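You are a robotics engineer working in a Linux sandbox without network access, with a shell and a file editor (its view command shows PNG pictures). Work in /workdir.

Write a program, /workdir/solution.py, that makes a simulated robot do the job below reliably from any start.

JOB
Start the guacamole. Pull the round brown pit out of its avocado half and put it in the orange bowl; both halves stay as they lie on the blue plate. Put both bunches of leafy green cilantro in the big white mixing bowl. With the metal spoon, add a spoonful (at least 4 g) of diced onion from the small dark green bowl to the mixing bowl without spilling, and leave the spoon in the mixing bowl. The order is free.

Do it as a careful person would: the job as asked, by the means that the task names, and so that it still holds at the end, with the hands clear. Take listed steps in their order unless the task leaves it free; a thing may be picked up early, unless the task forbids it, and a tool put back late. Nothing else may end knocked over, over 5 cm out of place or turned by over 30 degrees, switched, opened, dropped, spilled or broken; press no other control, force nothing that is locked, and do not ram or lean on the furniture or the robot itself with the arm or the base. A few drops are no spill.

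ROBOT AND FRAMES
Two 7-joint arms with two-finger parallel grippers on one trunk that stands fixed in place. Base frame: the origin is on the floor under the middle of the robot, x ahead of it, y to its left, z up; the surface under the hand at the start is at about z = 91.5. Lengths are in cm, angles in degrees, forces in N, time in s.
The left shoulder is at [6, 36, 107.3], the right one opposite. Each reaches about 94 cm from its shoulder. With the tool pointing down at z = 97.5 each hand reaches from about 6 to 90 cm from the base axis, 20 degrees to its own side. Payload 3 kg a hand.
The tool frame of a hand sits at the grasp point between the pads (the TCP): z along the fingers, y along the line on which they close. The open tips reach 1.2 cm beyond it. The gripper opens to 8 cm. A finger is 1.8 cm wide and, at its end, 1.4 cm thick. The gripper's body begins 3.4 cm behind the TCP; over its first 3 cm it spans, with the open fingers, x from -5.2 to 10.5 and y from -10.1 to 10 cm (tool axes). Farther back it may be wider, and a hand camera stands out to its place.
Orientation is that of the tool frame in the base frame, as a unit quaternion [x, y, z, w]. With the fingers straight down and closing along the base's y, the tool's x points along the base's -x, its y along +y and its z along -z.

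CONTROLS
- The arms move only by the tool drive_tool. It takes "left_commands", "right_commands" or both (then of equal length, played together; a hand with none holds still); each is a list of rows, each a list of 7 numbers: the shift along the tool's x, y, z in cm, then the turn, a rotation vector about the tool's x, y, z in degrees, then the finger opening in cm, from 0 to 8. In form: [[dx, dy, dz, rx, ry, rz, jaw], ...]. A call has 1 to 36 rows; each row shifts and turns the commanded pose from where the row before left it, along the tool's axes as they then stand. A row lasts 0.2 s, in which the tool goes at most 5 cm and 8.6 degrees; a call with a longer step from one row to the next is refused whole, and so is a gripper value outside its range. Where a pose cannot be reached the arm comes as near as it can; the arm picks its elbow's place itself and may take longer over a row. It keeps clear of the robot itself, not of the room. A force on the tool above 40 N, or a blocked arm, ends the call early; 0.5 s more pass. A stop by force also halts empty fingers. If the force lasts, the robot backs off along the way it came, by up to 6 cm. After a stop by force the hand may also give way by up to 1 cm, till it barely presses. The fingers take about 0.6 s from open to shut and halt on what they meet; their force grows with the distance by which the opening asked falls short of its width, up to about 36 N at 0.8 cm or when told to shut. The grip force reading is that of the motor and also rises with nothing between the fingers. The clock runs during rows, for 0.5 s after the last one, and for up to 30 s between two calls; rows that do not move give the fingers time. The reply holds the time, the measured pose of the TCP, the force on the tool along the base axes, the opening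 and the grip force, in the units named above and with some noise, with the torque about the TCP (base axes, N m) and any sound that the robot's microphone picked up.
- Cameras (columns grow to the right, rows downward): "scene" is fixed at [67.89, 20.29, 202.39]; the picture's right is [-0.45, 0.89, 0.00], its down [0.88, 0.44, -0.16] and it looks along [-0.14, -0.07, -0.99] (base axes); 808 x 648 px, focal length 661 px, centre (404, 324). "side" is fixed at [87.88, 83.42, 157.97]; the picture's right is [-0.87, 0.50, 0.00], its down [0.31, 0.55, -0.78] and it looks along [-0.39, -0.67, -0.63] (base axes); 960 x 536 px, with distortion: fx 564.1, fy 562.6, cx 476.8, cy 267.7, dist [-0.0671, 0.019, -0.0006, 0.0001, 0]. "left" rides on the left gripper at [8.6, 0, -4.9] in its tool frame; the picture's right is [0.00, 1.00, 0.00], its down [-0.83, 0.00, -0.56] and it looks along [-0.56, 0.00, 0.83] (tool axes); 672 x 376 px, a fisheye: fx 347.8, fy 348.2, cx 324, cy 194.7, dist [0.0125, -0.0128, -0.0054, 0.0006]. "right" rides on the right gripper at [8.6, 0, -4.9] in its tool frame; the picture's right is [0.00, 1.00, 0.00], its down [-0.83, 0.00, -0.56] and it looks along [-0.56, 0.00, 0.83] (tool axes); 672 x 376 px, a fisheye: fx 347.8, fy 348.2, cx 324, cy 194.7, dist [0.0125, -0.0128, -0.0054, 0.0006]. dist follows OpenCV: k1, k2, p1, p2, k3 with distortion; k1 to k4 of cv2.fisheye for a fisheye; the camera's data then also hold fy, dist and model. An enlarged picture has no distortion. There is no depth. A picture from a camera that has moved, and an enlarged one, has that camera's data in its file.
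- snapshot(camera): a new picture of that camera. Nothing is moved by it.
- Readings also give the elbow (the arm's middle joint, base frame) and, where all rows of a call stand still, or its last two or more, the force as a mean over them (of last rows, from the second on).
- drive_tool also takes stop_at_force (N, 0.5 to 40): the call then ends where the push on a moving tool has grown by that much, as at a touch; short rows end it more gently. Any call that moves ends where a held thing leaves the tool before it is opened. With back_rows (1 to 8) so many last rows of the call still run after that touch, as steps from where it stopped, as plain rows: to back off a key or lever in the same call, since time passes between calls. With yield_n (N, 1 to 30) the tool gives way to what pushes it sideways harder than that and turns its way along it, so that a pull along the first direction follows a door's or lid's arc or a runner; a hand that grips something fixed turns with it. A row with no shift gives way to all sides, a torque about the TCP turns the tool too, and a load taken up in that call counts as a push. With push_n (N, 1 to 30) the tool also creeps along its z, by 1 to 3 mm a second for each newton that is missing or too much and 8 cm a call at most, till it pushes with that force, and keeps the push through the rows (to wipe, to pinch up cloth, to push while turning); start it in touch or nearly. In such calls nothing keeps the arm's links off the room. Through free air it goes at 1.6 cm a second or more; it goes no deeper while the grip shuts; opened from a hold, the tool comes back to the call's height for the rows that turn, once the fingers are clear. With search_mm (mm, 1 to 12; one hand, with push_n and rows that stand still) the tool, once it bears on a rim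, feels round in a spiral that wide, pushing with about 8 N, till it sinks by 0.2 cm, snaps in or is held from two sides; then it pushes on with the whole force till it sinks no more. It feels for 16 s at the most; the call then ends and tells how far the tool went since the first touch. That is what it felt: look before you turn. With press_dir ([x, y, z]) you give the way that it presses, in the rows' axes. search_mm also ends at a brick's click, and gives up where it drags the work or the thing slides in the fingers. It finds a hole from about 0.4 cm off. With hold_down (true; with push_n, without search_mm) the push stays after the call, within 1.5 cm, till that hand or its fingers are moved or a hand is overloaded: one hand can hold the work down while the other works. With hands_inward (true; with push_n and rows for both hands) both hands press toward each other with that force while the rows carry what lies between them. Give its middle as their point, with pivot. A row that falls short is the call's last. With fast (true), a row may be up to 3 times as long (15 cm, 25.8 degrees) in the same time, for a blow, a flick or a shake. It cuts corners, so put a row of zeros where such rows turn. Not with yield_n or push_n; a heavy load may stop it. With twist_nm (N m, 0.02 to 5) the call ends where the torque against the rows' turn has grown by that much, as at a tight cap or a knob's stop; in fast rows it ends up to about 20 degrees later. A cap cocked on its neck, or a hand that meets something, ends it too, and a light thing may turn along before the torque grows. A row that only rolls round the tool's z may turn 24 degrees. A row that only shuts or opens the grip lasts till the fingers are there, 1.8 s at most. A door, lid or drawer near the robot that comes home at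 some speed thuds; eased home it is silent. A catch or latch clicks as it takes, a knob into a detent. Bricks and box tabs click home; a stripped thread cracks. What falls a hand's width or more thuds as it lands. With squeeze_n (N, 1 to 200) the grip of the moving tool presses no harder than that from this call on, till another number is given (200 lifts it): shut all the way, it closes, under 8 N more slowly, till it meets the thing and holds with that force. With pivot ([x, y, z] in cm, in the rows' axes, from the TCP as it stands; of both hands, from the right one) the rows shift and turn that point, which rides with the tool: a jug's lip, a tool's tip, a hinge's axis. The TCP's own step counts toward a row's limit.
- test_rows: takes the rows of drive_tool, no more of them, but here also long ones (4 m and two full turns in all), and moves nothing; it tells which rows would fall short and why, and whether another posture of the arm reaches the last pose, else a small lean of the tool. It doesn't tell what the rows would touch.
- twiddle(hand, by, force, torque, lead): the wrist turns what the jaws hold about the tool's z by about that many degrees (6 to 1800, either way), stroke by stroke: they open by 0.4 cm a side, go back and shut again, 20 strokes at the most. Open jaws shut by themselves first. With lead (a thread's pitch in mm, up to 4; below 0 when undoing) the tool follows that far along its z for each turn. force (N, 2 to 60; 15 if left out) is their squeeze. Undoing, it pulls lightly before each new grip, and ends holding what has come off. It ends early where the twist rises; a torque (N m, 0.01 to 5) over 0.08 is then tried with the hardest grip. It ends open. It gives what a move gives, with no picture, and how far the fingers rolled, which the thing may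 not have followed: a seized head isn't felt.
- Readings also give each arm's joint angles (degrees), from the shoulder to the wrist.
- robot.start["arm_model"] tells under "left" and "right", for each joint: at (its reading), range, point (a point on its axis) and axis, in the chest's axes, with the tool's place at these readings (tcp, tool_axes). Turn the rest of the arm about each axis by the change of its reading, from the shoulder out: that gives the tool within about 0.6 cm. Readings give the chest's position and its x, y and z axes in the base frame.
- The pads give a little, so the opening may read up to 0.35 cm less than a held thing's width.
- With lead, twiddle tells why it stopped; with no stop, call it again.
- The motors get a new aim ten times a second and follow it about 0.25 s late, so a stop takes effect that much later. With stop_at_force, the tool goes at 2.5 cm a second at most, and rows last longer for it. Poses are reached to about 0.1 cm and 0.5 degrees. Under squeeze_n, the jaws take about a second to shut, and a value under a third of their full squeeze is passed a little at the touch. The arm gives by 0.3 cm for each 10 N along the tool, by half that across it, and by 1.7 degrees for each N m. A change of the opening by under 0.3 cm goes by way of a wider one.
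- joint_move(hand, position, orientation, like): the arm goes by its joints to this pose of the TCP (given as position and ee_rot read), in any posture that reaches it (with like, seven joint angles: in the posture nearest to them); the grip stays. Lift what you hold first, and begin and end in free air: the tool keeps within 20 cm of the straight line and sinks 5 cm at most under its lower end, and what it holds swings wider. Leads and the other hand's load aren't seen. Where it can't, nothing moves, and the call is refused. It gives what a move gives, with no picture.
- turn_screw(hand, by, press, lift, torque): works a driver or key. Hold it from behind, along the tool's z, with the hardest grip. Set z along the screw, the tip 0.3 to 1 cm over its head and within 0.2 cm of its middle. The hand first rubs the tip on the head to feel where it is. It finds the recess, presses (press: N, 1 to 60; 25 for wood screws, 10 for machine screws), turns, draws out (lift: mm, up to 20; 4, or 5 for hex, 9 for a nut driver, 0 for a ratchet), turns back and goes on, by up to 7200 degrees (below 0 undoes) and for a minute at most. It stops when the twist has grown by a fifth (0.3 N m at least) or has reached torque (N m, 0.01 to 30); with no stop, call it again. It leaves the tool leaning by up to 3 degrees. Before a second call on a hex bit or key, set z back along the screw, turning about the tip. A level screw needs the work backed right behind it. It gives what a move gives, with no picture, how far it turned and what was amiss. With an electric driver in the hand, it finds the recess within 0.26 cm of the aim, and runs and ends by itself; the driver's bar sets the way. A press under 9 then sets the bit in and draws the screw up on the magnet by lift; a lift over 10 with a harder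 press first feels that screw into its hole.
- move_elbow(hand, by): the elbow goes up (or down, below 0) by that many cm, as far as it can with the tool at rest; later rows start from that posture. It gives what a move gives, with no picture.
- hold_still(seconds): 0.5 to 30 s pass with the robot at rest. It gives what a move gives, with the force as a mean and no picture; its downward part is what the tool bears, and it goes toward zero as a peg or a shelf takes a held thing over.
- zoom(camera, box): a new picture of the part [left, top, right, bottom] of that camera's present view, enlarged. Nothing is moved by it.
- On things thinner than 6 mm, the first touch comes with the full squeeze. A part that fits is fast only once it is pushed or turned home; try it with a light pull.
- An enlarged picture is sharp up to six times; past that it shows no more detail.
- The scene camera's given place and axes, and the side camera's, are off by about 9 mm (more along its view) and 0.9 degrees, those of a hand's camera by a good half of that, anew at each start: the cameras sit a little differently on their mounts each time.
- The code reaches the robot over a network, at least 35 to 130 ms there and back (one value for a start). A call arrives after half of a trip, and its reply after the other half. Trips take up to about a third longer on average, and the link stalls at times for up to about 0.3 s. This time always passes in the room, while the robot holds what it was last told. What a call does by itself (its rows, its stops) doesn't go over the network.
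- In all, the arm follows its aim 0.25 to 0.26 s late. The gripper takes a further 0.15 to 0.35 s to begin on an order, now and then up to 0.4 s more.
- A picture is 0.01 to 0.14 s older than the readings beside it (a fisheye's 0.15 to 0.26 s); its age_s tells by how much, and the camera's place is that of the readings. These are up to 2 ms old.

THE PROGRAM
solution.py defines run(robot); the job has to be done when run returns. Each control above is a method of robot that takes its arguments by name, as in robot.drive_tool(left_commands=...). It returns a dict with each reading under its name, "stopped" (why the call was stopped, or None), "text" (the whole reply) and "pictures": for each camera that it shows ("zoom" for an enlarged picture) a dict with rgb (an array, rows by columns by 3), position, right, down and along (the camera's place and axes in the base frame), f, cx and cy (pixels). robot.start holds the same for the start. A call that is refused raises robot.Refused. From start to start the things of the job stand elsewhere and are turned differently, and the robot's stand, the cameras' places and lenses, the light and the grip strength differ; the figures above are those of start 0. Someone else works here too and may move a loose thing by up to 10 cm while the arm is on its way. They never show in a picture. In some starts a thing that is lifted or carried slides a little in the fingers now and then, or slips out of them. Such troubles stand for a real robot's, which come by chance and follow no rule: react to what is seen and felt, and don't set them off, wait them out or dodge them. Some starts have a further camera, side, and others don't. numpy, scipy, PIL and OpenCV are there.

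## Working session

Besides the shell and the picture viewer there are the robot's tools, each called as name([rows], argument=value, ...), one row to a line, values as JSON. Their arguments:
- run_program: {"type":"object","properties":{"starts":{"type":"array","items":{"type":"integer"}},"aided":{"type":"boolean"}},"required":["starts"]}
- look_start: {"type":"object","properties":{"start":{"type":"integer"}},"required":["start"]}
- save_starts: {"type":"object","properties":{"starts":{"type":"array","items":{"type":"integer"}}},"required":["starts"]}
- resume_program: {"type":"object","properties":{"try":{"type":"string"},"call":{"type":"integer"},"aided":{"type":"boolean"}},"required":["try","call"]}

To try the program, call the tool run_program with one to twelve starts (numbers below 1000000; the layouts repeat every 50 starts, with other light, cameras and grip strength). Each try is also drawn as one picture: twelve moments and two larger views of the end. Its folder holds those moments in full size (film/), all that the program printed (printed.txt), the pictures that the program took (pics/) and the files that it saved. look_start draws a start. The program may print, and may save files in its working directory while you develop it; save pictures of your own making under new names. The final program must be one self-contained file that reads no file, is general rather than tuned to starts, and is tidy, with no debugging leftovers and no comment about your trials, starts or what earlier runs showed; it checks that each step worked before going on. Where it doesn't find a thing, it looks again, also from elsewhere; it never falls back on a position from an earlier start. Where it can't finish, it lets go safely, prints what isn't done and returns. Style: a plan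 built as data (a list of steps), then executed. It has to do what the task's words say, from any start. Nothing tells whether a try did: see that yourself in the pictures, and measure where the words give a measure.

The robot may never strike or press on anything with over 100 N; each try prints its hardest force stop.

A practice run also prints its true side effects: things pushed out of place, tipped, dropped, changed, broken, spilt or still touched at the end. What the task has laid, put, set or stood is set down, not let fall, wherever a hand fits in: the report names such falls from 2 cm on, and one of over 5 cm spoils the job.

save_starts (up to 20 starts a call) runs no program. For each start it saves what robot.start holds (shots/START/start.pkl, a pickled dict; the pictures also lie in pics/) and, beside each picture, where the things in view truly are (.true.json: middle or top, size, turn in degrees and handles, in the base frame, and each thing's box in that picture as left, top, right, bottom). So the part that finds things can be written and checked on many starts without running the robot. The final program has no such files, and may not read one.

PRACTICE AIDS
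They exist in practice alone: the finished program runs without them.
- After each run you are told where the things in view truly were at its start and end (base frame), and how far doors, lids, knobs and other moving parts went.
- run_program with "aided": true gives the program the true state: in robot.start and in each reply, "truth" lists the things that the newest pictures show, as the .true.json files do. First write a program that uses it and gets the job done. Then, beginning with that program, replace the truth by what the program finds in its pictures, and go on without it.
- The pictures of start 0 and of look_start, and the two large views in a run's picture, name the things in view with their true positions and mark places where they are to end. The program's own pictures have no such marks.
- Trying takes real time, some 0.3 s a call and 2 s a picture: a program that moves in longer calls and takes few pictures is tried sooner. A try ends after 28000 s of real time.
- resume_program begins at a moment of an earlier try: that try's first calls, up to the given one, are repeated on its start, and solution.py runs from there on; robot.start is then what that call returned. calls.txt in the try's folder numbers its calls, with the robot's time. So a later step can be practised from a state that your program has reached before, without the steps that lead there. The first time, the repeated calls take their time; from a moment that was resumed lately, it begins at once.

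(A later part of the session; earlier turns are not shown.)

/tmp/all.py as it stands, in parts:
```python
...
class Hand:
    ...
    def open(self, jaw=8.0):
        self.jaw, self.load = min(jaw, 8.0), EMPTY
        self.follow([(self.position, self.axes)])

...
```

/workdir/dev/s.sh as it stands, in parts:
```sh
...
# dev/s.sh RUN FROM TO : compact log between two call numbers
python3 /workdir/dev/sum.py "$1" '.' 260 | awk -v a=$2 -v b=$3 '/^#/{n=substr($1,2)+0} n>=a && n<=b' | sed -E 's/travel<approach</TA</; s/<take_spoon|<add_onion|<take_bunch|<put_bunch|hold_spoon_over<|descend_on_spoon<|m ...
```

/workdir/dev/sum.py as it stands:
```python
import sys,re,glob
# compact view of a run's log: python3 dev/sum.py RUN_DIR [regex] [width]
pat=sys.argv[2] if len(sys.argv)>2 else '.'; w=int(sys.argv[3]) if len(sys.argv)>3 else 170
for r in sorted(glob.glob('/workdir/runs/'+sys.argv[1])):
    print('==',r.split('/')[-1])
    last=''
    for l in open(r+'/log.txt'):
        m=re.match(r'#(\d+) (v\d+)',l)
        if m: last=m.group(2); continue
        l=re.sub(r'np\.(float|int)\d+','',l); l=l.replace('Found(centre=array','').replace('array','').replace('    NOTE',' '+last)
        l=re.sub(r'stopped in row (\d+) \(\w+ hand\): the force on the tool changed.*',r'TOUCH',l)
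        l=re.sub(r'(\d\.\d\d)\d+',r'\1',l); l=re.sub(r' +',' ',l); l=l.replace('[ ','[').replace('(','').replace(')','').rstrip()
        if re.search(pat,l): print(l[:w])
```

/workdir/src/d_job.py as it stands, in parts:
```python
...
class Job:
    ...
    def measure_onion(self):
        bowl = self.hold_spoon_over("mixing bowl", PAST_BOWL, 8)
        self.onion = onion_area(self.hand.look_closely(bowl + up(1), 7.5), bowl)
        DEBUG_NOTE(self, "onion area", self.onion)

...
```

run_program(starts=[106,120,156,170,176,179,181,160,175,180,186,196])

```text
start 106: the program ran to its end; ended at 399 s after 180 calls; force stops 0; side effects: none; picture: runs/047_start106/film.png
truly, at the start (base frame, cm): avocado pit middle [72.0, 35.2, 95.3], turned 180.0 degrees; serving bowl middle [50.0, 38.0, 94.3], turned 180.0 degrees; cilantro bunch middle [64.8, -26.5, 96.7], turned 180.0 degrees; mixing bowl middle [72.0, 14.5, 96.3], turned 180.0 degrees; cilantro bunch middle [64.1, -32.1, 97.3], turned 180.0 degrees; spoon middle [40.3, 10.3, 92.4], turned -119.0 degrees; onion prep bowl middle [54.5, 12.0, 94.0], turned 180.0 degrees; unpitted avocado flesh middle [70.8, 35.0, 93.6], turned -172.0 degrees; avocado skin middle [70.8, 35.0, 93.5], turned -172.0 degrees; pitted avocado flesh middle [70.9, 43.0, 93.6], turned 12.0 degrees; avocado skin middle [70.9, 43.0, 93.5], turned 12.0 degrees; blue plate middle [71.0, 39.0, 92.5], turned 180.0 degrees; cutting board middle [67.3, -24.0, 92.5], turned -179.0 degrees; lime half middle [60.4, -37.8, 94.8], turned -140.0 degrees
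truly, at the end (base frame, cm): avocado pit middle [50.0, 37.8, 94.1], turned -180.0 degrees; serving bowl middle [50.0, 38.0, 94.3], turned 180.0 degrees; cilantro bunch middle [67.4, 15.7, 97.1], turned -139.0 degrees; mixing bowl middle [72.0, 14.5, 96.3], turned 180.0 degrees; cilantro bunch middle [73.0, 13.4, 100.8], turned -142.0 degrees; spoon middle [71.4, 12.5, 96.7], turned 31.0 degrees; onion prep bowl middle [54.5, 12.0, 94.0], turned 180.0 degrees; lime half middle [60.4, -37.8, 94.8], turned -140.0 degrees; avocado middle [50.0, 75.0, 94.7], turned 180.0 degrees
truly, parts that move: dishwasher power button slides from 0 (shut) to 2 (open) mm: -0 at the start, -0 to -0 on the way, -0 at the end; dishwasher start button slides from 0 (shut) to 2 (open) mm: -0 at the start, -0 to -0 on the way, -0 at the end; kettle switch turns from 0 (shut) to 14 (open) degrees: 0 at the start, 0 to 0 on the way, 0 at the end; cutlery drawer slides from 0 (shut) to 360 (open) mm: 0 at the start, 0 to 0 on the way, 0 at the end; kettle lid turns from 0 (shut) to 82 (open) degrees: -0 at the start, -0 to -0 on the way, -0 at the end
Every step is done and checked.

start 120: the program ran to its end; ended at 453 s after 197 calls; force stops 0; side effects: none; picture: runs/047_start120/film.png
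truly, at the start (base frame, cm): avocado pit middle [77.0, 25.2, 95.3], turned 180.0 degrees; serving bowl middle [52.9, 31.4, 94.3], turned 121.0 degrees; cilantro bunch middle [69.8, -36.5, 96.7], turned 180.0 degrees; mixing bowl middle [77.0, 4.5, 96.3], turned 180.0 degrees; cilantro bunch middle [69.1, -42.1, 97.3], turned 180.0 degrees; spoon middle [52.4, 11.5, 92.4], turned 177.0 degrees; onion prep bowl middle [59.5, 2.0, 94.0], turned 180.0 degrees; pitted avocado flesh middle [75.9, 33.0, 93.6], turned 12.0 degrees; avocado skin middle [75.9, 33.0, 93.5], turned 12.0 degrees; unpitted avocado flesh middle [75.8, 25.0, 93.6], turned -172.0 degrees; avocado skin middle [75.8, 25.0, 93.5], turned -172.0 degrees; blue plate middle [76.0, 29.0, 92.5], turned 180.0 degrees; cutting board middle [72.3, -34.0, 92.5], turned -179.0 degrees; red onion middle [82.5, -29.7, 96.8], turned -160.0 degrees; lime half middle [65.4, -47.8, 94.8], turned -140.0 degrees; pepper shaker middle [83.6, -40.3, 98.0], turned -95.0 degrees
truly, at the end (base frame, cm): avocado pit middle [53.0, 31.2, 94.1], turned 180.0 degrees; serving bowl middle [52.9, 31.4, 94.3], turned 121.0 degrees; cilantro bunch middle [73.4, 7.8, 100.0], turned -164.0 degrees; mixing bowl middle [77.0, 4.5, 96.3], turned 180.0 degrees; cilantro bunch middle [78.0, 2.8, 100.7], turned -152.0 degrees; spoon middle [75.0, 2.1, 97.3], turned 32.0 degrees; onion prep bowl middle [59.5, 2.0, 94.0], turned 180.0 degrees; avocado middle [55.0, 65.0, 94.7], turned 180.0 degrees; lime half middle [65.4, -47.8, 94.8], turned -140.0 degrees
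truly, parts that move: kettle switch turns from 0 (shut) to 14 (open) degrees: 0 at the start, 0 to 0 on the way, 0 at the end; kettle lid turns from 0 (shut) to 82 (open) degrees: -0 at the start, -0 to -0 on the way, -0 at the end; dishwasher power button slides from 0 (shut) to 2 (open) mm: -0 at the start, -0 to -0 on the way, -0 at the end; dishwasher start button slides from 0 (shut) to 2 (open) mm: -0 at the start, -0 to -0 on the way, -0 at the end
Trouble with the first bunch of cilantro in the mixing bowl: the fingers don't get down beside the cilantro.
Every step is done and checked.

start 156: the program ran to its end; ended at 402 s after 172 calls; force stops 0; side effects: none; picture: runs/047_start156/film.png
truly, at the start (base frame, cm): avocado pit middle [72.0, 35.2, 95.3], turned 180.0 degrees; serving bowl middle [50.0, 38.0, 94.3], turned 180.0 degrees; cilantro bunch middle [64.8, -26.5, 96.7], turned 180.0 degrees; mixing bowl middle [72.0, 14.5, 96.3], turned 180.0 degrees; cilantro bunch middle [64.1, -32.1, 97.3], turned 180.0 degrees; spoon middle [40.3, 10.3, 92.4], turned -119.0 degrees; onion prep bowl middle [54.5, 12.0, 94.0], turned 180.0 degrees; red onion middle [77.5, -19.7, 96.8], turned -160.0 degrees; cutting board middle [67.3, -24.0, 92.5], turned -179.0 degrees; pepper shaker middle [78.6, -30.3, 98.0], turned -95.0 degrees; salt shaker middle [75.6, -36.2, 98.0], turned -95.0 degrees; lime half middle [60.4, -37.8, 94.8], turned -140.0 degrees; lime half middle [66.8, -38.4, 94.8], turned 180.0 degrees; kettle lid middle [96.7, -1.5, 111.0], turned to -0.0 degrees (shut 0.0, open 82.0); unpitted avocado flesh middle [70.8, 35.0, 93.6], turned -172.0 degrees; kettle switch middle [85.7, -1.2, 95.3], turned to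 0.0 degrees (shut 0.0, open 14.0)
truly, at the end (base frame, cm): avocado pit middle [50.1, 37.7, 94.1], turned -180.0 degrees; serving bowl middle [50.0, 38.0, 94.3], turned 180.0 degrees; cilantro bunch middle [66.6, 16.7, 97.4], turned -144.0 degrees; mixing bowl middle [72.0, 14.5, 96.3], turned 180.0 degrees; cilantro bunch middle [73.2, 10.6, 100.5], turned -154.0 degrees; spoon middle [69.2, 12.2, 97.5], turned 34.0 degrees; onion prep bowl middle [54.5, 12.0, 94.0], turned 180.0 degrees; lime half middle [60.4, -37.8, 94.8], turned -140.0 degrees; avocado middle [50.0, 75.0, 94.7], turned 180.0 degrees
truly, parts that move: kettle lid turns from 0 (shut) to 82 (open) degrees: -0 at the start, -0 to -0 on the way, -0 at the end; kettle switch turns from 0 (shut) to 14 (open) degrees: 0 at the start, 0 to 0 on the way, 0 at the end; dishwasher power button slides from 0 (shut) to 2 (open) mm: -0 at the start, -0 to -0 on the way, -0 at the end; dishwasher start button slides from 0 (shut) to 2 (open) mm: -0 at the start, -0 to -0 on the way, -0 at the end; cutlery drawer slides from 0 (shut) to 360 (open) mm: 0 at the start, 0 to 0 on the way, 0 at the end
Every step is done and checked.

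start 170: the program ran to its end; ended at 652 s after 263 calls; force stops 0; side effects: none; picture: runs/047_start170/film.png
truly, at the start (base frame, cm): avocado pit middle [77.0, 25.2, 95.3], turned 180.0 degrees; serving bowl middle [52.9, 31.4, 94.3], turned 121.0 degrees; cilantro bunch middle [69.8, -36.5, 96.7], turned 180.0 degrees; mixing bowl middle [77.0, 4.5, 96.3], turned 180.0 degrees; cilantro bunch middle [69.1, -42.1, 97.3], turned 180.0 degrees; spoon middle [52.4, 11.5, 92.4], turned 177.0 degrees; onion prep bowl middle [59.5, 2.0, 94.0], turned 180.0 degrees; cutting board middle [72.3, -34.0, 92.5], turned -179.0 degrees; unpitted avocado flesh middle [75.8, 25.0, 93.6], turned -172.0 degrees; avocado skin middle [75.8, 25.0, 93.5], turned -172.0 degrees; pitted avocado flesh middle [75.9, 33.0, 93.6], turned 12.0 degrees; avocado skin middle [75.9, 33.0, 93.5], turned 12.0 degrees; red onion middle [82.5, -29.7, 96.8], turned -160.0 degrees; blue plate middle [76.0, 29.0, 92.5], turned 180.0 degrees; lime half middle [65.4, -47.8, 94.8], turned -140.0 degrees
truly, at the end (base frame, cm): avocado pit middle [52.9, 31.2, 94.1], turned -180.0 degrees; serving bowl middle [52.9, 31.4, 94.3], turned 121.0 degrees; cilantro bunch middle [72.0, 7.6, 97.4], turned -154.0 degrees; mixing bowl middle [77.0, 4.5, 96.3], turned 180.0 degrees; cilantro bunch middle [78.1, 0.2, 99.8], turned -147.0 degrees; spoon middle [73.1, 2.2, 97.8], turned 26.0 degrees; onion prep bowl middle [59.4, 1.9, 94.0], turned -179.0 degrees; avocado middle [55.0, 65.0, 94.7], turned 180.0 degrees; lime half middle [65.4, -47.8, 94.8], turned -140.0 degrees
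truly, parts that move: kettle switch turns from 0 (shut) to 14 (open) degrees: 0 at the start, 0 to 0 on the way, 0 at the end; kettle lid turns from 0 (shut) to 82 (open) degrees: -0 at the start, -0 to -0 on the way, -0 at the end; dishwasher power button slides from 0 (shut) to 2 (open) mm: -0 at the start, -0 to -0 on the way, -0 at the end; dishwasher start button slides from 0 (shut) to 2 (open) mm: -0 at the start, -0 to -0 on the way, -0 at the end
Trouble with a spoonful of onion and the spoon in the mixing bowl: the left hand stopped in row 7 (left hand): the held thing left the tool; the commanded pose is now the measured one.
Trouble with a spoonful of onion and the spoon in the mixing bowl: the left hand stopped in row 1 (left hand): the held thing left the tool; the commanded pose is now the measured one.
Every step is done and checked.

start 176: the program ran to its end; ended at 567 s after 241 calls; force stops 0; side effects: none; picture: runs/047_start176/film.png
truly, at the start (base frame, cm): avocado pit middle [77.0, 35.2, 95.3], turned 180.0 degrees; serving bowl middle [51.1, 41.6, 94.3], turned 149.0 degrees; cilantro bunch middle [69.8, -26.5, 96.7], turned 180.0 degrees; mixing bowl middle [77.0, 14.5, 96.3], turned 180.0 degrees; cilantro bunch middle [69.1, -32.1, 97.3], turned 180.0 degrees; spoon middle [46.6, 15.7, 92.4], turned 117.0 degrees; onion prep bowl middle [59.5, 12.0, 94.0], turned 180.0 degrees; lime half middle [65.4, -37.8, 94.8], turned -140.0 degrees; cutting board middle [72.3, -24.0, 92.5], turned -179.0 degrees; dishwasher start button middle [51.2, -19.0, 82.5], slid to -0.0 (shut 0.0, open 0.2); lime half middle [71.8, -38.4, 94.8], turned 180.0 degrees; red onion middle [82.5, -19.7, 96.8], turned -160.0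 degrees; pepper shaker middle [83.6, -30.3, 98.0], turned -95.0 degrees; salt shaker middle [80.6, -36.2, 98.0], turned -95.0 degrees; unpitted avocado flesh middle [75.8, 35.0, 93.6], turned -172.0 degrees; avocado skin middle [75.8, 35.0, 93.5], turned -172.0 degrees
truly, at the end (base frame, cm): avocado pit middle [51.0, 41.6, 94.1], turned 180.0 degrees; serving bowl middle [51.1, 41.6, 94.3], turned 149.0 degrees; cilantro bunch middle [72.1, 16.9, 97.3], turned -148.0 degrees; mixing bowl middle [77.0, 14.5, 96.3], turned 180.0 degrees; cilantro bunch middle [76.8, 10.0, 100.3], turned -165.0 degrees; spoon middle [74.5, 11.7, 97.5], turned 34.0 degrees; onion prep bowl middle [59.5, 12.0, 94.0], turned 180.0 degrees; lime half middle [65.4, -37.8, 94.8], turned -140.0 degrees
truly, parts that move: dishwasher start button slides from 0 (shut) to 2 (open) mm: -0 at the start, -0 to -0 on the way, -0 at the end; kettle switch turns from 0 (shut) to 14 (open) degrees: 0 at the start, 0 to 0 on the way, 0 at the end; dishwasher power button slides from 0 (shut) to 2 (open) mm: -0 at the start, -0 to -0 on the way, -0 at the end; kettle lid turns from 0 (shut) to 82 (open) degrees: -0 at the start, -0 to -0 on the way, -0 at the end
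Trouble with a spoonful of onion and the spoon in the mixing bowl: the fingers shut to 0.0 cm on the spoon.
Trouble with the first bunch of cilantro in the mixing bowl: the fingers don't get down beside the cilantro.
Every step is done and checked.

start 179: the program ran to its end; ended at 532 s after 225 calls; force stops 0; side effects: none; picture: runs/047_start179/film.png
truly, at the start (base frame, cm): avocado pit middle [77.0, 30.2, 95.3], turned 180.0 degrees; serving bowl middle [49.6, 28.5, 94.3], turned -141.0 degrees; cilantro bunch middle [69.8, -31.5, 96.7], turned -180.0 degrees; mixing bowl middle [77.0, 9.5, 96.3], turned -180.0 degrees; cilantro bunch middle [69.1, -37.1, 97.3], turned 180.0 degrees; spoon middle [44.9, 4.3, 92.4], turned -71.0 degrees; onion prep bowl middle [59.0, 9.8, 94.0], turned 1.0 degrees
truly, at the end (base frame, cm): avocado pit middle [49.7, 28.3, 94.1], turned -179.0 degrees; serving bowl middle [49.6, 28.5, 94.3], turned -141.0 degrees; cilantro bunch middle [72.2, 12.5, 97.5], turned -156.0 degrees; mixing bowl middle [77.0, 9.5, 96.3], turned -180.0 degrees; cilantro bunch middle [76.1, 5.7, 100.3], turned -173.0 degrees; spoon middle [74.6, 7.4, 97.4], turned 27.0 degrees; onion prep bowl middle [59.0, 9.8, 94.0], turned 1.0 degrees; avocado middle [55.0, 70.0, 94.7], turned 180.0 degrees; lime half middle [65.4, -42.8, 94.8], turned -140.0 degrees
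truly, parts that move: dishwasher power button slides from 0 (shut) to 2 (open) mm: -0 at the start, -0 to -0 on the way, -0 at the end; kettle switch turns from 0 (shut) to 14 (open) degrees: 0 at the start, 0 to 0 on the way, 0 at the end; dishwasher start button slides from 0 (shut) to 2 (open) mm: -0 at the start, -0 to -0 on the way, -0 at the end; kettle lid turns from 0 (shut) to 82 (open) degrees: -0 at the start, -0 to -0 on the way, -0 at the end
Trouble with a spoonful of onion and the spoon in the mixing bowl: the left hand stopped in row 9 (left hand): the held thing left the tool; the commanded pose is now the measured one.
Every step is done and checked.

start 181: the program ran to its end; ended at 379 s after 177 calls; force stops 0; side effects: none; picture: runs/047_start181/film.png
truly, at the start (base frame, cm): avocado pit middle [77.0, 35.2, 95.3], turned 180.0 degrees; serving bowl middle [53.7, 45.1, 94.3], turned 154.0 degrees; cilantro bunch middle [69.8, -26.5, 96.7], turned 180.0 degrees; mixing bowl middle [77.0, 14.5, 96.3], turned 180.0 degrees; cilantro bunch middle [69.1, -32.1, 97.3], turned 180.0 degrees; spoon middle [46.9, 14.6, 92.4], turned 87.0 degrees; onion prep bowl middle [57.8, 12.9, 94.0], turned 108.0 degrees; lime half middle [65.4, -37.8, 94.8], turned -140.0 degrees; cutting board middle [72.3, -24.0, 92.5], turned -179.0 degrees; red onion middle [82.5, -19.7, 96.8], turned -160.0 degrees; lime half middle [71.8, -38.4, 94.8], turned 180.0 degrees; pepper shaker middle [83.6, -30.3, 98.0], turned -95.0 degrees; salt shaker middle [80.6, -36.2, 98.0], turned -95.0 degrees
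truly, at the end (base frame, cm): avocado pit middle [53.8, 45.2, 94.1], turned 180.0 degrees; serving bowl middle [53.7, 45.1, 94.3], turned 154.0 degrees; cilantro bunch middle [72.0, 17.0, 97.3], turned -149.0 degrees; mixing bowl middle [77.0, 14.5, 96.3], turned -180.0 degrees; cilantro bunch middle [76.7, 10.7, 100.2], turned -165.0 degrees; spoon middle [75.1, 12.3, 97.3], turned 34.0 degrees; onion prep bowl middle [57.8, 12.9, 94.0], turned 108.0 degrees; lime half middle [65.4, -37.8, 94.8], turned -140.0 degrees
truly, parts that move: dishwasher power button slides from 0 (shut) to 2 (open) mm: -0 at the start, -0 to -0 on the way, -0 at the end; dishwasher start button slides from 0 (shut) to 2 (open) mm: -0 at the start, -0 to -0 on the way, -0 at the end; kettle switch turns from 0 (shut) to 14 (open) degrees: 0 at the start, 0 to 0 on the way, 0 at the end; kettle lid turns from 0 (shut) to 82 (open) degrees: -0 at the start, -0 to -0 on the way, -0 at the end
Every step is done and checked.

start 160: the program ran to its end; ended at 403 s after 185 calls; force stops 0; side effects: none; picture: runs/047_start160/film.png
truly, at the start (base frame, cm): avocado pit middle [77.0, 35.2, 95.3], turned 180.0 degrees; serving bowl middle [53.4, 45.5, 94.3], turned 143.0 degrees; cilantro bunch middle [69.8, -26.5, 96.7], turned 180.0 degrees; mixing bowl middle [77.0, 14.5, 96.3], turned 180.0 degrees; cilantro bunch middle [69.1, -32.1, 97.3], turned 180.0 degrees; spoon middle [48.4, 13.7, 92.4], turned 84.0 degrees; onion prep bowl middle [59.5, 12.0, 94.0], turned 180.0 degrees; unpitted avocado flesh middle [75.8, 35.0, 93.6], turned -172.0 degrees; pitted avocado flesh middle [75.9, 43.0, 93.6], turned 12.0 degrees; avocado skin middle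 [75.9, 43.0, 93.5], turned 12.0 degrees; avocado skin middle [75.8, 35.0, 93.5], turned -172.0 degrees; blue plate middle [76.0, 39.0, 92.5], turned 180.0 degrees; lime half middle [65.4, -37.8, 94.8], turned -140.0 degrees; cutting board middle [72.3, -24.0, 92.5], turned -179.0 degrees
truly, at the end (base frame, cm): avocado pit middle [53.3, 45.5, 94.1], turned 180.0 degrees; serving bowl middle [53.4, 45.5, 94.3], turned 143.0 degrees; cilantro bunch middle [71.7, 16.3, 97.4], turned -141.0 degrees; mixing bowl middle [77.0, 14.5, 96.3], turned 180.0 degrees; cilantro bunch middle [76.4, 10.7, 100.3], turned -164.0 degrees; spoon middle [74.8, 12.4, 97.3], turned 36.0 degrees; onion prep bowl middle [59.5, 12.0, 94.0], turned 180.0 degrees; lime half middle [65.4, -37.8, 94.8], turned -140.0 degrees
truly, parts that move: kettle switch turns from 0 (shut) to 14 (open) degrees: 0 at the start, 0 to 0 on the way, 0 at the end; dishwasher power button slides from 0 (shut) to 2 (open) mm: -0 at the start, -0 to -0 on the way, -0 at the end; kettle lid turns from 0 (shut) to 82 (open) degrees: -0 at the start, -0 to -0 on the way, -0 at the end; dishwasher start button slides from 0 (shut) to 2 (open) mm: -0 at the start, -0 to -0 on the way, -0 at the end
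Every step is done and checked.

start 175: the program ran to its end; ended at 392 s after 174 calls; force stops 0; side effects: none; picture: runs/047_start175/film.png
truly, at the start (base frame, cm): avocado pit middle [72.0, 40.2, 95.3], turned 180.0 degrees; serving bowl middle [48.0, 48.9, 94.3], turned -74.0 degrees; cilantro bunch middle [64.8, -21.5, 96.7], turned -180.0 degrees; mixing bowl middle [72.0, 19.5, 96.3], turned -180.0 degrees; cilantro bunch middle [64.1, -27.1, 97.3], turned 180.0 degrees; spoon middle [40.7, 21.8, 92.4], turned -122.0 degrees; onion prep bowl middle [54.5, 17.0, 94.0], turned -180.0 degrees; unpitted avocado flesh middle [70.8, 40.0, 93.6], turned -172.0 degrees; avocado skin middle [70.8, 40.0, 93.5], turned -172.0 degrees; pitted avocado flesh middle [70.9, 48.0, 93.6], turned 12.0 degrees; avocado skin middle [70.9, 48.0, 93.5], turned 12.0 degrees; blue plate middle [71.0, 44.0, 92.5], turned 180.0 degrees; cutting board middle [67.4, -19.0, 92.5], turned -179.0 degrees; lime half middle [60.4, -32.8, 94.8], turned -140.0 degrees
truly, at the end (base frame, cm): avocado pit middle [48.1, 48.7, 94.1], turned 180.0 degrees; serving bowl middle [48.0, 48.9, 94.3], turned -74.0 degrees; cilantro bunch middle [67.0, 21.4, 97.2], turned -143.0 degrees; mixing bowl middle [72.0, 19.5, 96.3], turned 180.0 degrees; cilantro bunch middle [72.8, 18.6, 100.8], turned -142.0 degrees; spoon middle [71.5, 17.6, 96.5], turned 38.0 degrees; onion prep bowl middle [54.5, 17.0, 94.0], turned -180.0 degrees; lime half middle [60.4, -32.8, 94.8], turned -140.0 degrees
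truly, parts that move: dishwasher power button slides from 0 (shut) to 2 (open) mm: -0 at the start, -0 to -0 on the way, -0 at the end; dishwasher start button slides from 0 (shut) to 2 (open) mm: -0 at the start, -0 to -0 on the way, -0 at the end; kettle switch turns from 0 (shut) to 14 (open) degrees: 0 at the start, 0 to 0 on the way, 0 at the end; kettle lid turns from 0 (shut) to 82 (open) degrees: -0 at the start, -0 to -0 on the way, -0 at the end
Every step is done and checked.

start 180: the program ran to its end; ended at 385 s after 177 calls; force stops 0; side effects: none; picture: runs/047_start180/film.png
truly, at the start (base frame, cm): avocado pit middle [77.0, 35.2, 95.3], turned 180.0 degrees; serving bowl middle [52.6, 37.1, 94.3], turned 148.0 degrees; cilantro bunch middle [69.8, -26.5, 96.7], turned -180.0 degrees; mixing bowl middle [77.0, 14.5, 96.3], turned -180.0 degrees; cilantro bunch middle [69.1, -32.1, 97.3], turned 180.0 degrees; spoon middle [48.8, 15.4, 92.4], turned 85.0 degrees; onion prep bowl middle [59.5, 12.0, 94.0], turned -180.0 degrees; unpitted avocado flesh middle [75.8, 35.0, 93.6], turned -172.0 degrees; avocado skin middle [75.8, 35.0, 93.5], turned -172.0 degrees; pitted avocado flesh middle [75.9, 43.0, 93.6], turned 12.0 degrees; avocado skin middle [75.9, 43.0, 93.5], turned 12.0 degrees; blue plate middle [76.0, 39.0, 92.5], turned 180.0 degrees
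truly, at the end (base frame, cm): avocado pit middle [52.6, 37.2, 94.1], turned -180.0 degrees; serving bowl middle [52.6, 37.1, 94.3], turned 148.0 degrees; cilantro bunch middle [71.8, 16.8, 97.4], turned -146.0 degrees; mixing bowl middle [77.0, 14.5, 96.3], turned -180.0 degrees; cilantro bunch middle [77.1, 11.3, 100.1], turned -162.0 degrees; spoon middle [74.7, 12.4, 97.3], turned 35.0 degrees; onion prep bowl middle [59.5, 12.0, 94.0], turned -180.0 degrees; lime half middle [65.4, -37.8, 94.8], turned -140.0 degrees
truly, parts that move: dishwasher power button slides from 0 (shut) to 2 (open) mm: -0 at the start, -0 to -0 on the way, -0 at the end; dishwasher start button slides from 0 (shut) to 2 (open) mm: -0 at the start, -0 to -0 on the way, -0 at the end; cutlery drawer slides from 0 (shut) to 360 (open) mm: 0 at the start, 0 to 0 on the way, 0 at the end; kettle switch turns from 0 (shut) to 14 (open) degrees: 0 at the start, 0 to 0 on the way, 0 at the end; kettle lid turns from 0 (shut) to 82 (open) degrees: -0 at the start, -0 to -0 on the way, -0 at the end
Every step is done and checked.

start 186: the program ran to its end; ended at 401 s after 179 calls; force stops 0; side effects: none; picture: runs/047_start186/film.png
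truly, at the start (base frame, cm): avocado pit middle [72.0, 30.2, 95.3], turned 180.0 degrees; serving bowl middle [46.2, 32.1, 94.3], turned -70.0 degrees; cilantro bunch middle [64.8, -31.5, 96.7], turned 180.0 degrees; mixing bowl middle [72.0, 9.5, 96.3], turned 180.0 degrees; cilantro bunch middle [64.1, -37.1, 97.3], turned 180.0 degrees; spoon middle [41.9, 10.6, 92.4], turned -114.0 degrees; onion prep bowl middle [54.5, 7.0, 94.0], turned 180.0 degrees; red onion middle [77.5, -24.7, 96.8], turned -160.0 degrees; cutting board middle [67.3, -29.0, 92.5], turned -179.0 degrees; pepper shaker middle [78.6, -35.3, 98.0], turned -95.0 degrees; salt shaker middle [75.6, -41.2, 98.0], turned -95.0 degrees; lime half middle [60.4, -42.8, 94.8], turned -140.0 degrees; lime half middle [66.8, -43.4, 94.8], turned 180.0 degrees; unpitted avocado flesh middle [70.8, 30.0, 93.6], turned -172.0 degrees; kettle lid middle [96.7, -6.5, 111.0], turned to -0.0 degrees (shut 0.0, open 82.0); avocado skin middle [70.8, 30.0, 93.5], turned -172.0 degrees
truly, at the end (base frame, cm): avocado pit middle [46.3, 32.0, 94.1], turned -180.0 degrees; serving bowl middle [46.2, 32.1, 94.3], turned -70.0 degrees; cilantro bunch middle [66.5, 11.2, 97.4], turned -139.0 degrees; mixing bowl middle [72.0, 9.5, 96.3], turned 180.0 degrees; cilantro bunch middle [71.0, 5.9, 100.2], turned -162.0 degrees; spoon middle [71.1, 8.2, 96.4], turned 43.0 degrees; onion prep bowl middle [54.5, 7.0, 94.0], turned 180.0 degrees; lime half middle [60.4, -42.8, 94.8], turned -140.0 degrees; avocado middle [50.0, 70.0, 94.7], turned 180.0 degrees; lime half middle [67.2, -43.5, 94.8], turned 180.0 degrees
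truly, parts that move: kettle lid turns from 0 (shut) to 82 (open) degrees: -0 at the start, -0 to -0 on the way, -0 at the end; dishwasher power button slides from 0 (shut) to 2 (open) mm: -0 at the start, -0 to -0 on the way, -0 at the end; kettle switch turns from 0 (shut) to 14 (open) degrees: 0 at the start, 0 to 0 on the way, 0 at the end; dishwasher start button slides from 0 (shut) to 2 (open) mm: -0 at the start, -0 to -0 on the way, -0 at the end
Every step is done and checked.

start 196: the program ran to its end; ended at 400 s after 172 calls; force stops 0; side effects: none; picture: runs/047_start196/film.png
truly, at the start (base frame, cm): avocado pit middle [72.0, 35.2, 95.3], turned 180.0 degrees; serving bowl middle [46.7, 33.0, 94.3], turned 148.0 degrees; cilantro bunch middle [64.8, -26.5, 96.7], turned 180.0 degrees; mixing bowl middle [72.0, 14.5, 96.3], turned 180.0 degrees; cilantro bunch middle [64.1, -32.1, 97.3], turned 180.0 degrees; spoon middle [42.8, 11.7, 92.4], turned -94.0 degrees; onion prep bowl middle [52.6, 12.3, 94.0], turned 90.0 degrees; red onion middle [77.5, -19.7, 96.8], turned -160.0 degrees; pepper shaker middle [78.6, -30.3, 98.0], turned -95.0 degrees; cutting board middle [67.3, -24.0, 92.5], turned -179.0 degrees; salt shaker middle [75.6, -36.2, 98.0], turned -95.0 degrees; lime half middle [60.4, -37.8, 94.8], turned -140.0 degrees; lime half middle [66.8, -38.4, 94.8], turned 180.0 degrees; honey bottle middle [92.0, -27.2, 98.1], turned 55.0 degrees; kettle lid middle [96.7, -1.5, 111.0], turned to -0.0 degrees (shut 0.0, open 82.0); kettle switch middle [85.7, -1.2, 95.3], turned to 0.0 degrees (shut 0.0, open 14.0)
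truly, at the end (base frame, cm): avocado pit middle [46.7, 33.0, 94.1], turned 180.0 degrees; serving bowl middle [46.7, 33.0, 94.3], turned 148.0 degrees; cilantro bunch middle [66.9, 16.4, 97.3], turned -143.0 degrees; mixing bowl middle [72.0, 14.5, 96.3], turned 180.0 degrees; cilantro bunch middle [73.9, 11.8, 100.4], turned -137.0 degrees; spoon middle [70.0, 11.8, 97.4], turned 33.0 degrees; onion prep bowl middle [52.6, 12.3, 94.0], turned 90.0 degrees; lime half middle [60.4, -37.8, 94.8], turned -140.0 degrees
truly, parts that move: kettle lid turns from 0 (shut) to 82 (open) degrees: -0 at the start, -0 to -0 on the way, -0 at the end; kettle switch turns from 0 (shut) to 14 (open) degrees: 0 at the start, 0 to 0 on the way, 0 at the end; dishwasher power button slides from 0 (shut) to 2 (open) mm: -0 at the start, -0 to -0 on the way, -0 at the end; dishwasher start button slides from 0 (shut) to 2 (open) mm: -0 at the start, -0 to -0 on the way, -0 at the end
Every step is done and checked.
```

```bash
cd /workdir && cp -r src /tmp/src_047 && ls -d runs/047* | wc -l && python3 dev/sum.py '047_start*' ' lie |grip Seat|grip None|onion area|held thing' 200 | sed -E 's/ \[\[.*//; s/ F \[[^]]*\] \[[^]]*\]//; s/stopped in row.*/LEFT TOOL/; s/Seat//; s/across=[^ ]* //' | cut -c1-120 | awk '/^==/{printf "\n%s", $2; next}{printf " |%s", $0}' | sed -E 's/ v[0-9]+ / /g; s/ \[\]//g; s/grip slide=/s /g; s/, sag=/ /g; s/, roll=/ /g; s/onion area/ON/g; s/, 91.5 ?\]/]/g'
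```

```text
12

047_start106 | lie 1.41, [40.24, 10.04], yaw=282.0, 59.94 | s -0.42 0.09 2.01 | ON 18.73 | s -0.55 2.56 3.10
047_start120 | lie 1.33, [52.22, 11.5 ], yaw=258.0, 177.22 | s 0.02 -1.48 -0.23 | ON 13.12 | s 0.05 -2.44 0.62
047_start156 | lie 1.41, [40.23, 10.09], yaw=282.0, 59.99 | s -0.16 -2.01 2.85 | ON 16.74 | s -0.03 -3.48 -0.39
047_start160 | lie 1.46, [48.5 , 13.82], yaw=66.00, 264.38 | s -0.07 -1.31 2.97 | ON 15.44 | s -0.06 -1.23 2.64 |#166 366.8 grip<take_bunch [68.96 -32.75 97.56] w 4.95 LEFT TOOL
047_start170 | lie 1.33, [52.07, 11.47], yaw=258.0, 177.54 |#59 133.8 move<rise<travel<move_spoon<take_spoon [51.22 11.47 103.9 ] w 0.0 LEFT TOOL | lie 1.13, [52.48, 10.92], yaw=258.0, 176.75 |#82 197.1 move<rise<travel<move_spoon<take_spoon [55.58 10.93 95.63] w 0.02 LEFT TOOL | lie 1.13, [52.73, 10.79], yaw=258.0, 176.84 | s -0.27 0.52 0.40 | ON 10.66 | s -0.58 1.93 1.33 | ON 10.53 | s -1.07 -1.48 0.94 | ON 14.12 | s -1.55 -1.22 1.18
047_start175 | lie 1.45, [40.69, 21.59], yaw=258.0, 237.56 | s 0.12 -0.41 -3.25 | ON 14.61 | s 0.13 -0.07 -3.11
047_start176 | lie 1.31, [46.5 , 13.79], yaw=71.99, 116.76 | lie 1.34, [49.06, 25.59], yaw=120.00, 111.39 | s -0.32 -1.22 -2.26 | ON 9.98 | s -0.26 -2.63 -2.34 | ON 14.49 | s -0.27 -4.71 0.03
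047_start179 | lie 1.10, [50.96, 4.2 ], yaw=335.99, 109.63 |#81 182.7 move<rise<travel<approach<hold_spoon_over<measure_seat<add_onion [48.13 5.46 109.97] w 0.0 LEFT TOOL | s -0.36 -1.64 5.86 | ON 10.06 | s -0.53 -2.64 1.87 | ON 13.73 | s -0.41 0.89 5.75
047_start180 | lie 1.43, [48.83, 15.63], yaw=54.00, 84.73 | s -0.01 -0.63 -1.85 | ON 13.00 | s -0.14 5.87 1.31
047_start181 | lie 1.45, [46.93, 14.63], yaw=66.0, 87.08 | s -0.09 0.53 -1.35 | ON 12.78 | s -0.07 1.39 0.94
047_start186 | lie 1.46, [41.96, 10.53], yaw=264.0, 65.13 | s -0.19 6.79 1.29 | ON 15.63 | s -0.44 17.84 1.44
047_start196 | lie 1.20, [42.9 , 11.55], yaw=414.0, 84.58 | s -0.29 -1.24 -3.88 | ON 16.54 | s -0.24 -1.71 -1.03
```

```bash
cd /workdir && for s in 120 176; do echo == $s; python3 dev/sum.py 047_start$s 'straddle|cilantro|grip<take_bunch|still|put_bunch' 200 | sed -E 's/ \[-?[0-9]+ -?[0-9]+ -?[0-9]+ -?[0-9]+ -?[0-9]+ -?[0-9]+ -?[0-9]+\]//; s/^(#[0-9]+) [0-9.]+/\1/; s/<take_bunch//; s/move<//' | grep -v 'release\|travel' | head -34 | cut -c1-125; done
```

```text
== 120
== 047_start120
 v01 cilantro [68.94, -33.96, 97.5 ], yaw=9 [[2.05, 1.07, 1.08], dtype=float32]
 v29 cilantro [68.87, -34.61, 97.5 ], yaw=6 [[1.79, 0.96, 0.93], dtype=float32]
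 v30 still 6.90, 6.43, 0.88 [6.90, 6.43, 0.88]
#125 straddle [68.85 -34.59 104.02] w 8.0 F [-0.8, -0.2, 0.6]
#126 lower<straddle [68.86 -34.65 100.8 ] w 8.0 F [0.0, -0.7, -0.6] TOUCH
#127 lower<straddle [68.84 -34.66 100.69] w 8.0 F [-0.3, -0.2, 0.3] TOUCH
#128 rise<straddle [68.89 -34.59 104.08] w 8.0 F [-0.3, -0.5, -0.4]
#129 straddle [68.78 -33.36 104.02] w 8.0 F [-0.4, -1.8, 0.0]
#130 lower<straddle [68.84 -33.37 100.08] w 8.0 F [0.2, 0.1, 0.1] TOUCH
#131 lower<straddle [68.85 -33.31 99.95] w 8.0 F [0.1, -0.8, 0.8] TOUCH
#132 rise<straddle [68.86 -33.47 104.01] w 8.0 F [1.0, 0.1, -0.2]
#133 straddle [68.91 -35.91 103.91] w 8.0 F [0.2, 0.3, 0.4]
#134 lower<straddle [68.93 -35.92 101.83] w 8.0 F [0.0, 0.5, 0.5] TOUCH
#135 lower<straddle [68.94 -35.92 101.74] w 8.0 F [-0.4, -0.5, 1.3] TOUCH
#136 rise<straddle [69. -35.81 103.87] w 8.0 F [-0.5, 0.7, 0.0]
 v32 cilantro [69.11, -33.78, 97.5 ], yaw=6 [[1.98, 1.06, 1.03], dtype=float32]
 v33 cilantro [69.14, -34.44, 97.5 ], yaw=3 [[1.74, 0.93, 0.93], dtype=float32]
 v34 still 6.90, 6.68, 0.89 [6.90, 6.68, 0.89]
#149 straddle [69.08 -34.49 104.05] w 8.0 F [0.4, -0.2, -0.4]
#150 lower<straddle [69.15 -34.42 97.44] w 8.0 F [0.6, -0.2, -0.7]
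#151 grip [69.24 -34.39 97.45] w 4.92 F [0.0, -0.1, -0.2]
#152 grip [69.24 -34.39 97.45] w 4.84 F [0.3, 0.6, 0.3]
#157 lower<put_bunch [73.26 6.39 100.74] w 4.8 F [0.5, 1.1, 1.0] TOUCH
#158 lower<put_bunch [73.2 6.38 100.75] w 4.79 F [0.8, 0.8, 0.9] TOUCH
#159 put_bunch [73.23 6.35 100.76] w 4.78 F [0.4, 0.3, 2.4]
 v39 cilantro [69.62, -42.09, 97.5 ], yaw=3 [[0.87, 1.1 , 0.06], dtype=float32]
 v40 cilantro [69.21, -42.93, 97.5 ], yaw=3 [[0.74, 0.96, 0. ], dtype=float32]
 v41 still 6.66, 7.07, 0.85 [6.66, 7.07, 0.85]
#177 straddle [69.31 -42.94 103.96] w 7.95 F [-0.1, 0.8, 0.1]
#178 lower<straddle [69.34 -42.9 97.38] w 7.95 F [0.6, 0.3, -0.5]
#179 grip [69.35 -42.89 97.38] w 4.94 F [-0.2, 0.7, -0.4]
#180 grip [69.35 -42.89 97.37] w 4.88 F [-0.2, 0.0, -0.1]
#185 lower<put_bunch [76.21 1.25 102.13] w 4.73 F [0.5, -0.3, -0.3] TOUCH
== 176
== 047_start176
 v01 cilantro [70.19, -24.93, 97.5 ], yaw=3 [[2.02, 1.05, 1.06], dtype=float32]
 v36 cilantro [69.63, -25. , 97.5 ], yaw=6 [[2.02, 1.06, 1.06], dtype=float32]
 v41 cilantro [68.93, -24.57, 97.5 ], yaw=6 [[1.79, 0.94, 0.93], dtype=float32]
 v42 still 6.83, 7.03, 0.91 [6.83, 7.03, 0.91]
#168 straddle [68.89 -24.71 104.02] w 8.0 F [0.2, -0.4, -0.7]
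#169 lower<straddle [68.81 -24.98 101.22] w 8.0 F [0.5, -0.6, -0.5] TOUCH
#170 lower<straddle [68.78 -24.8 101.04] w 8.0 F [0.0, -0.1, 0.2] TOUCH
#171 rise<straddle [68.8 -24.96 103.98] w 8.0 F [1.1, -0.4, -0.8]
#172 straddle [68.78 -23.54 103.93] w 8.0 F [0.5, 0.3, -0.8]
#173 lower<straddle [68.81 -23.36 100.18] w 8.0 F [-0.5, -1.0, 0.4] TOUCH
#174 lower<straddle [68.89 -23.52 100.02] w 8.0 F [-0.4, 0.7, 0.4] TOUCH
#175 rise<straddle [69.02 -23.57 103.88] w 8.0 F [-0.4, -1.5, -1.7]
#176 straddle [69.23 -25.6 103.96] w 8.0 F [-0.7, 0.1, 0.1]
#177 lower<straddle [69.12 -25.48 101.74] w 8.0 F [-0.5, -0.5, 0.5] TOUCH
#178 lower<straddle [69.09 -25.59 101.72] w 8.0 F [-0.1, 0.5, 0.8] TOUCH
#179 rise<straddle [69.04 -25.71 103.94] w 8.0 F [-0.2, 0.3, 0.4]
 v44 cilantro [70.15, -24.97, 97.5 ], yaw=3 [[2.07, 1.07, 1.09], dtype=float32]
 v45 cilantro [68.95, -24.52, 97.5 ], yaw=6 [[1.76, 0.92, 0.91], dtype=float32]
 v46 still 7.09, 6.47, 0.90 [7.09, 6.47, 0.90]
#192 straddle [68.98 -24.54 103.98] w 8.0 F [0.5, 0.2, 0.9]
#193 lower<straddle [68.84 -24.57 97.51] w 8.0 F [0.3, 0.0, 0.8]
#194 grip [68.85 -24.53 97.53] w 4.96 F [-0.6, 0.4, -0.2]
#195 grip [68.85 -24.53 97.53] w 4.92 F [-0.4, -0.5, 0.5]
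#200 lower<put_bunch [73.51 16.05 100.83] w 4.8 F [1.5, 1.2, 0.7] TOUCH
#201 lower<put_bunch [73.4 16.01 100.88] w 4.8 F [1.8, 0.9, 1.5] TOUCH
#202 put_bunch [73.4 16.01 100.89] w 4.79 F [1.0, 0.4, 0.7]
 v51 cilantro [70.49, -33.17, 97.5 ], yaw=6 [[1.03, 1.13, 0.16], dtype=float32]
 v52 cilantro [69.46, -33.22, 97.5 ], yaw=9 [[0.77, 0.95, 0.04], dtype=float32]
 v53 still 7.11, 6.94, 0.85 [7.11, 6.94, 0.85]
#220 straddle [69.46 -33.19 104.1 ] w 7.97 F [-1.0, -0.3, 0.1]
#221 lower<straddle [69.39 -33.19 97.6 ] w 7.97 F [-0.7, 1.1, 1.2] TOUCH
#222 grip [69.39 -33.18 97.58] w 4.86 F [0.3, -0.5, 0.7]
#223 grip [69.39 -33.18 97.58] w 4.74 F [-0.1, 0.5, 0.7]
```

```bash
cd /workdir && for r in 046_start139 045_start46; do python3 dev/sum.py $r 'put_bunch|grip<take_bunch|rides' 200 | sed -E 's/ \[-?[0-9]+ -?[0-9]+ -?[0-9]+ -?[0-9]+ -?[0-9]+ -?[0-9]+ -?[0-9]+\]//; s/^(#[0-9]+) [0-9.]+/\1/; s/<take_bunch|<put_bunch//; s/move<//' | grep -v 'approach\|^#[0-9]* release' | cut -c1-100; done; python3 - <<'E'
import glob,re
for r in sorted(glob.glob('/workdir/runs/04[567]_start*')):
    L=open(r+'/log.txt').read().splitlines(); o=[]
    for i,l in enumerate(L):
        if ' open<release_bunch' in l:
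            m=re.search(r'\[([^\]]*)\] w \S+ F \[([^\]]*)\]',L[i-1]); o.append('%.1f/%s'%(float(m.group(1).split()[2]),m.group(2).split(', ')[2]))
    print(r.split('start')[-1],*o,end=' | ')
E
```

```text
== 046_start139
#151 grip [68.54 -29.39 97.33] w 4.97 F [0.0, -0.2, -0.6]
#152 grip [68.53 -29.39 97.33] w 4.95 F [-0.5, 0.9, -0.1]
#156 travel [73.16 10.93 109.49] w 4.95 F [-0.6, 0.6, -0.1]
#157 lower [73.36 10.97 100.88] w 4.89 F [0.2, 0.8, -0.6] TOUCH
#158 lower [73.28 11.02 100.82] w 4.89 F [0.3, -0.3, 0.7] TOUCH
#159 move [73.23 10.87 100.73] w 4.89 F [-0.1, 0.8, -0.5]
#160 open<release_bunch [73.23 10.87 100.71] w 8.0 F [0.1, 1.4, -1.1]
 v39 rides None [0.07]
#180 grip [69.62 -37.92 97.45] w 4.87 F [0.9, -0.6, -1.0]
#181 grip [69.63 -37.92 97.44] w 4.78 F [0.2, -0.7, 0.5]
#185 travel [77.04 6.14 109.34] w 4.76 F [-0.6, 0.4, -0.4]
#186 lower [76.94 6.11 101.87] w 4.76 F [0.7, 0.1, 0.1] TOUCH
#187 lower [76.92 6.12 101.85] w 4.76 F [0.2, 0.5, 1.2] TOUCH
#188 move [76.96 6.06 101.87] w 4.76 F [-0.3, 0.3, 1.4]
#189 open<release_bunch [76.94 6.08 101.72] w 7.99 F [-0.2, -0.4, -0.6]
 v47 rides None [0.01]
== 045_start46
#161 grip [64.12 -24.47 97.47] w 5.0 F [-0.5, 0.2, 0.1]
#162 grip [64.12 -24.47 97.47] w 5.01 F [0.3, 0.3, 0.5]
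#166 travel [68.27 15.68 109.46] w 4.93 F [-0.4, -0.3, -0.1]
#167 lower [68.3 15.7 100.6] w 4.89 F [0.6, 0.0, 0.9] TOUCH
#168 lower [68.29 15.72 100.6 ] w 4.89 F [0.6, -0.4, 0.5] TOUCH
#169 move [68.3 15.72 100.6 ] w 4.89 F [-0.1, -0.3, 1.7]
#170 open<release_bunch [68.28 15.7 100.51] w 7.97 F [-1.0, -0.2, -0.2]
 v41 rides None [0.04]
#189 grip [63.81 -33. 97.38] w 5.99 F [0.1, -0.2, -0.6]
#190 grip [63.81 -33. 97.38] w 5.99 F [0.7, 0.0, 0.1]
#207 grip [65.07 -26.98 97.55] w 4.92 F [0.6, 0.5, 0.1]
#208 grip [65.07 -26.98 97.56] w 4.84 F [0.4, -0.2, 0.0]
#212 travel [71.96 10.75 109.46] w 4.7 F [0.1, 0.2, -0.2]
#213 lower [71.93 10.74 104.31] w 4.79 F [0.8, 0.2, -1.0] TOUCH
#214 ease_stems_off_rim [71.96 10.77 104.75] w 4.77 F [0.0, -1.3, -0.4]
#215 ease_stems_off_rim [72.87 11.52 104.84] w 4.77 F [-0.7, -0.2, -1.0]
#216 lower<ease_stems_off_rim [72.93 11.48 103.38] w 4.77 F [-0.5, 0.6, 0.8] TOUCH
#217 ease_stems_off_rim [72.95 11.65 103.8 ] w 4.77 F [0.1, -0.5, -0.4]
#218 ease_stems_off_rim [73.86 12.22 103.78] w 4.77 F [0.4, 0.3, -0.8]
#219 lower<ease_stems_off_rim [73.85 12.26 103.54] w 4.78 F [0.7, 0.2, -1.0] TOUCH
#220 lower [73.94 12.26 103.59] w 4.78 F [-0.6, -0.2, 0.7] TOUCH
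#221 move [73.85 12.12 103.45] w 4.78 F [-0.4, 0.6, -1.0]
#222 open<release_bunch [73.85 12.12 103.46] w 7.97 F [0.6, 0.5, 0.2]
 v52 rides None [0.17]
46 100.6/1.7 103.5/-1.0 | 57 101.4/0.5 102.0/0.7 | 60 101.4/1.9 102.3/2.8 | 70 101.5/0.1 102.4/2.0 | 75 101.0/0.9 102.4/2.0 | 76 | 79 100.7/1.8 102.1/2.5 | 80 101.3/1.2 102.3/1.9 | 86 100.9/1.8 102.5/1.6 | 87 101.9/-0.8 101.9/2.2 | 88 101.1/2.3 102.0/1.3 | 92 100.8/2.7 102.1/2.2 | 106 100.8/2.2 100.7/1.8 | 110 101.0/1.7 102.5/1.7 | 120 100.8/2.4 100.7/2.0 | 123 101.2/2.4 102.1/1.8 | 126 101.2/1.8 102.3/1.8 | 128 100.8/2.7 102.3/1.3 | 129 100.9/1.1 101.7/2.9 | 131 101.0/1.8 102.2/2.0 | 133 100.9/1.5 102.1/2.2 | 139 100.7/-0.5 101.9/1.4 | 141 102.4/1.4 102.6/1.7 | 76 101.0/3.0 102.2/2.0 | 106 100.5/2.3 102.0/0.8 | 120 100.8/2.4 102.1/2.2 | 156 100.9/1.9 102.3/2.6 | 160 101.2/1.9 102.2/1.7 | 170 100.8/2.4 101.7/1.7 | 175 101.4/0.7 102.1/2.3 | 176 100.9/0.7 102.2/0.3 | 179 101.0/1.5 102.3/-0.2 | 180 101.5/1.3 102.9/1.8 | 181 101.2/0.6 102.2/2.5 | 186 102.0/2.8 102.0/1.3 | 196 100.9/-0.3 102.2/1.8 | 
```

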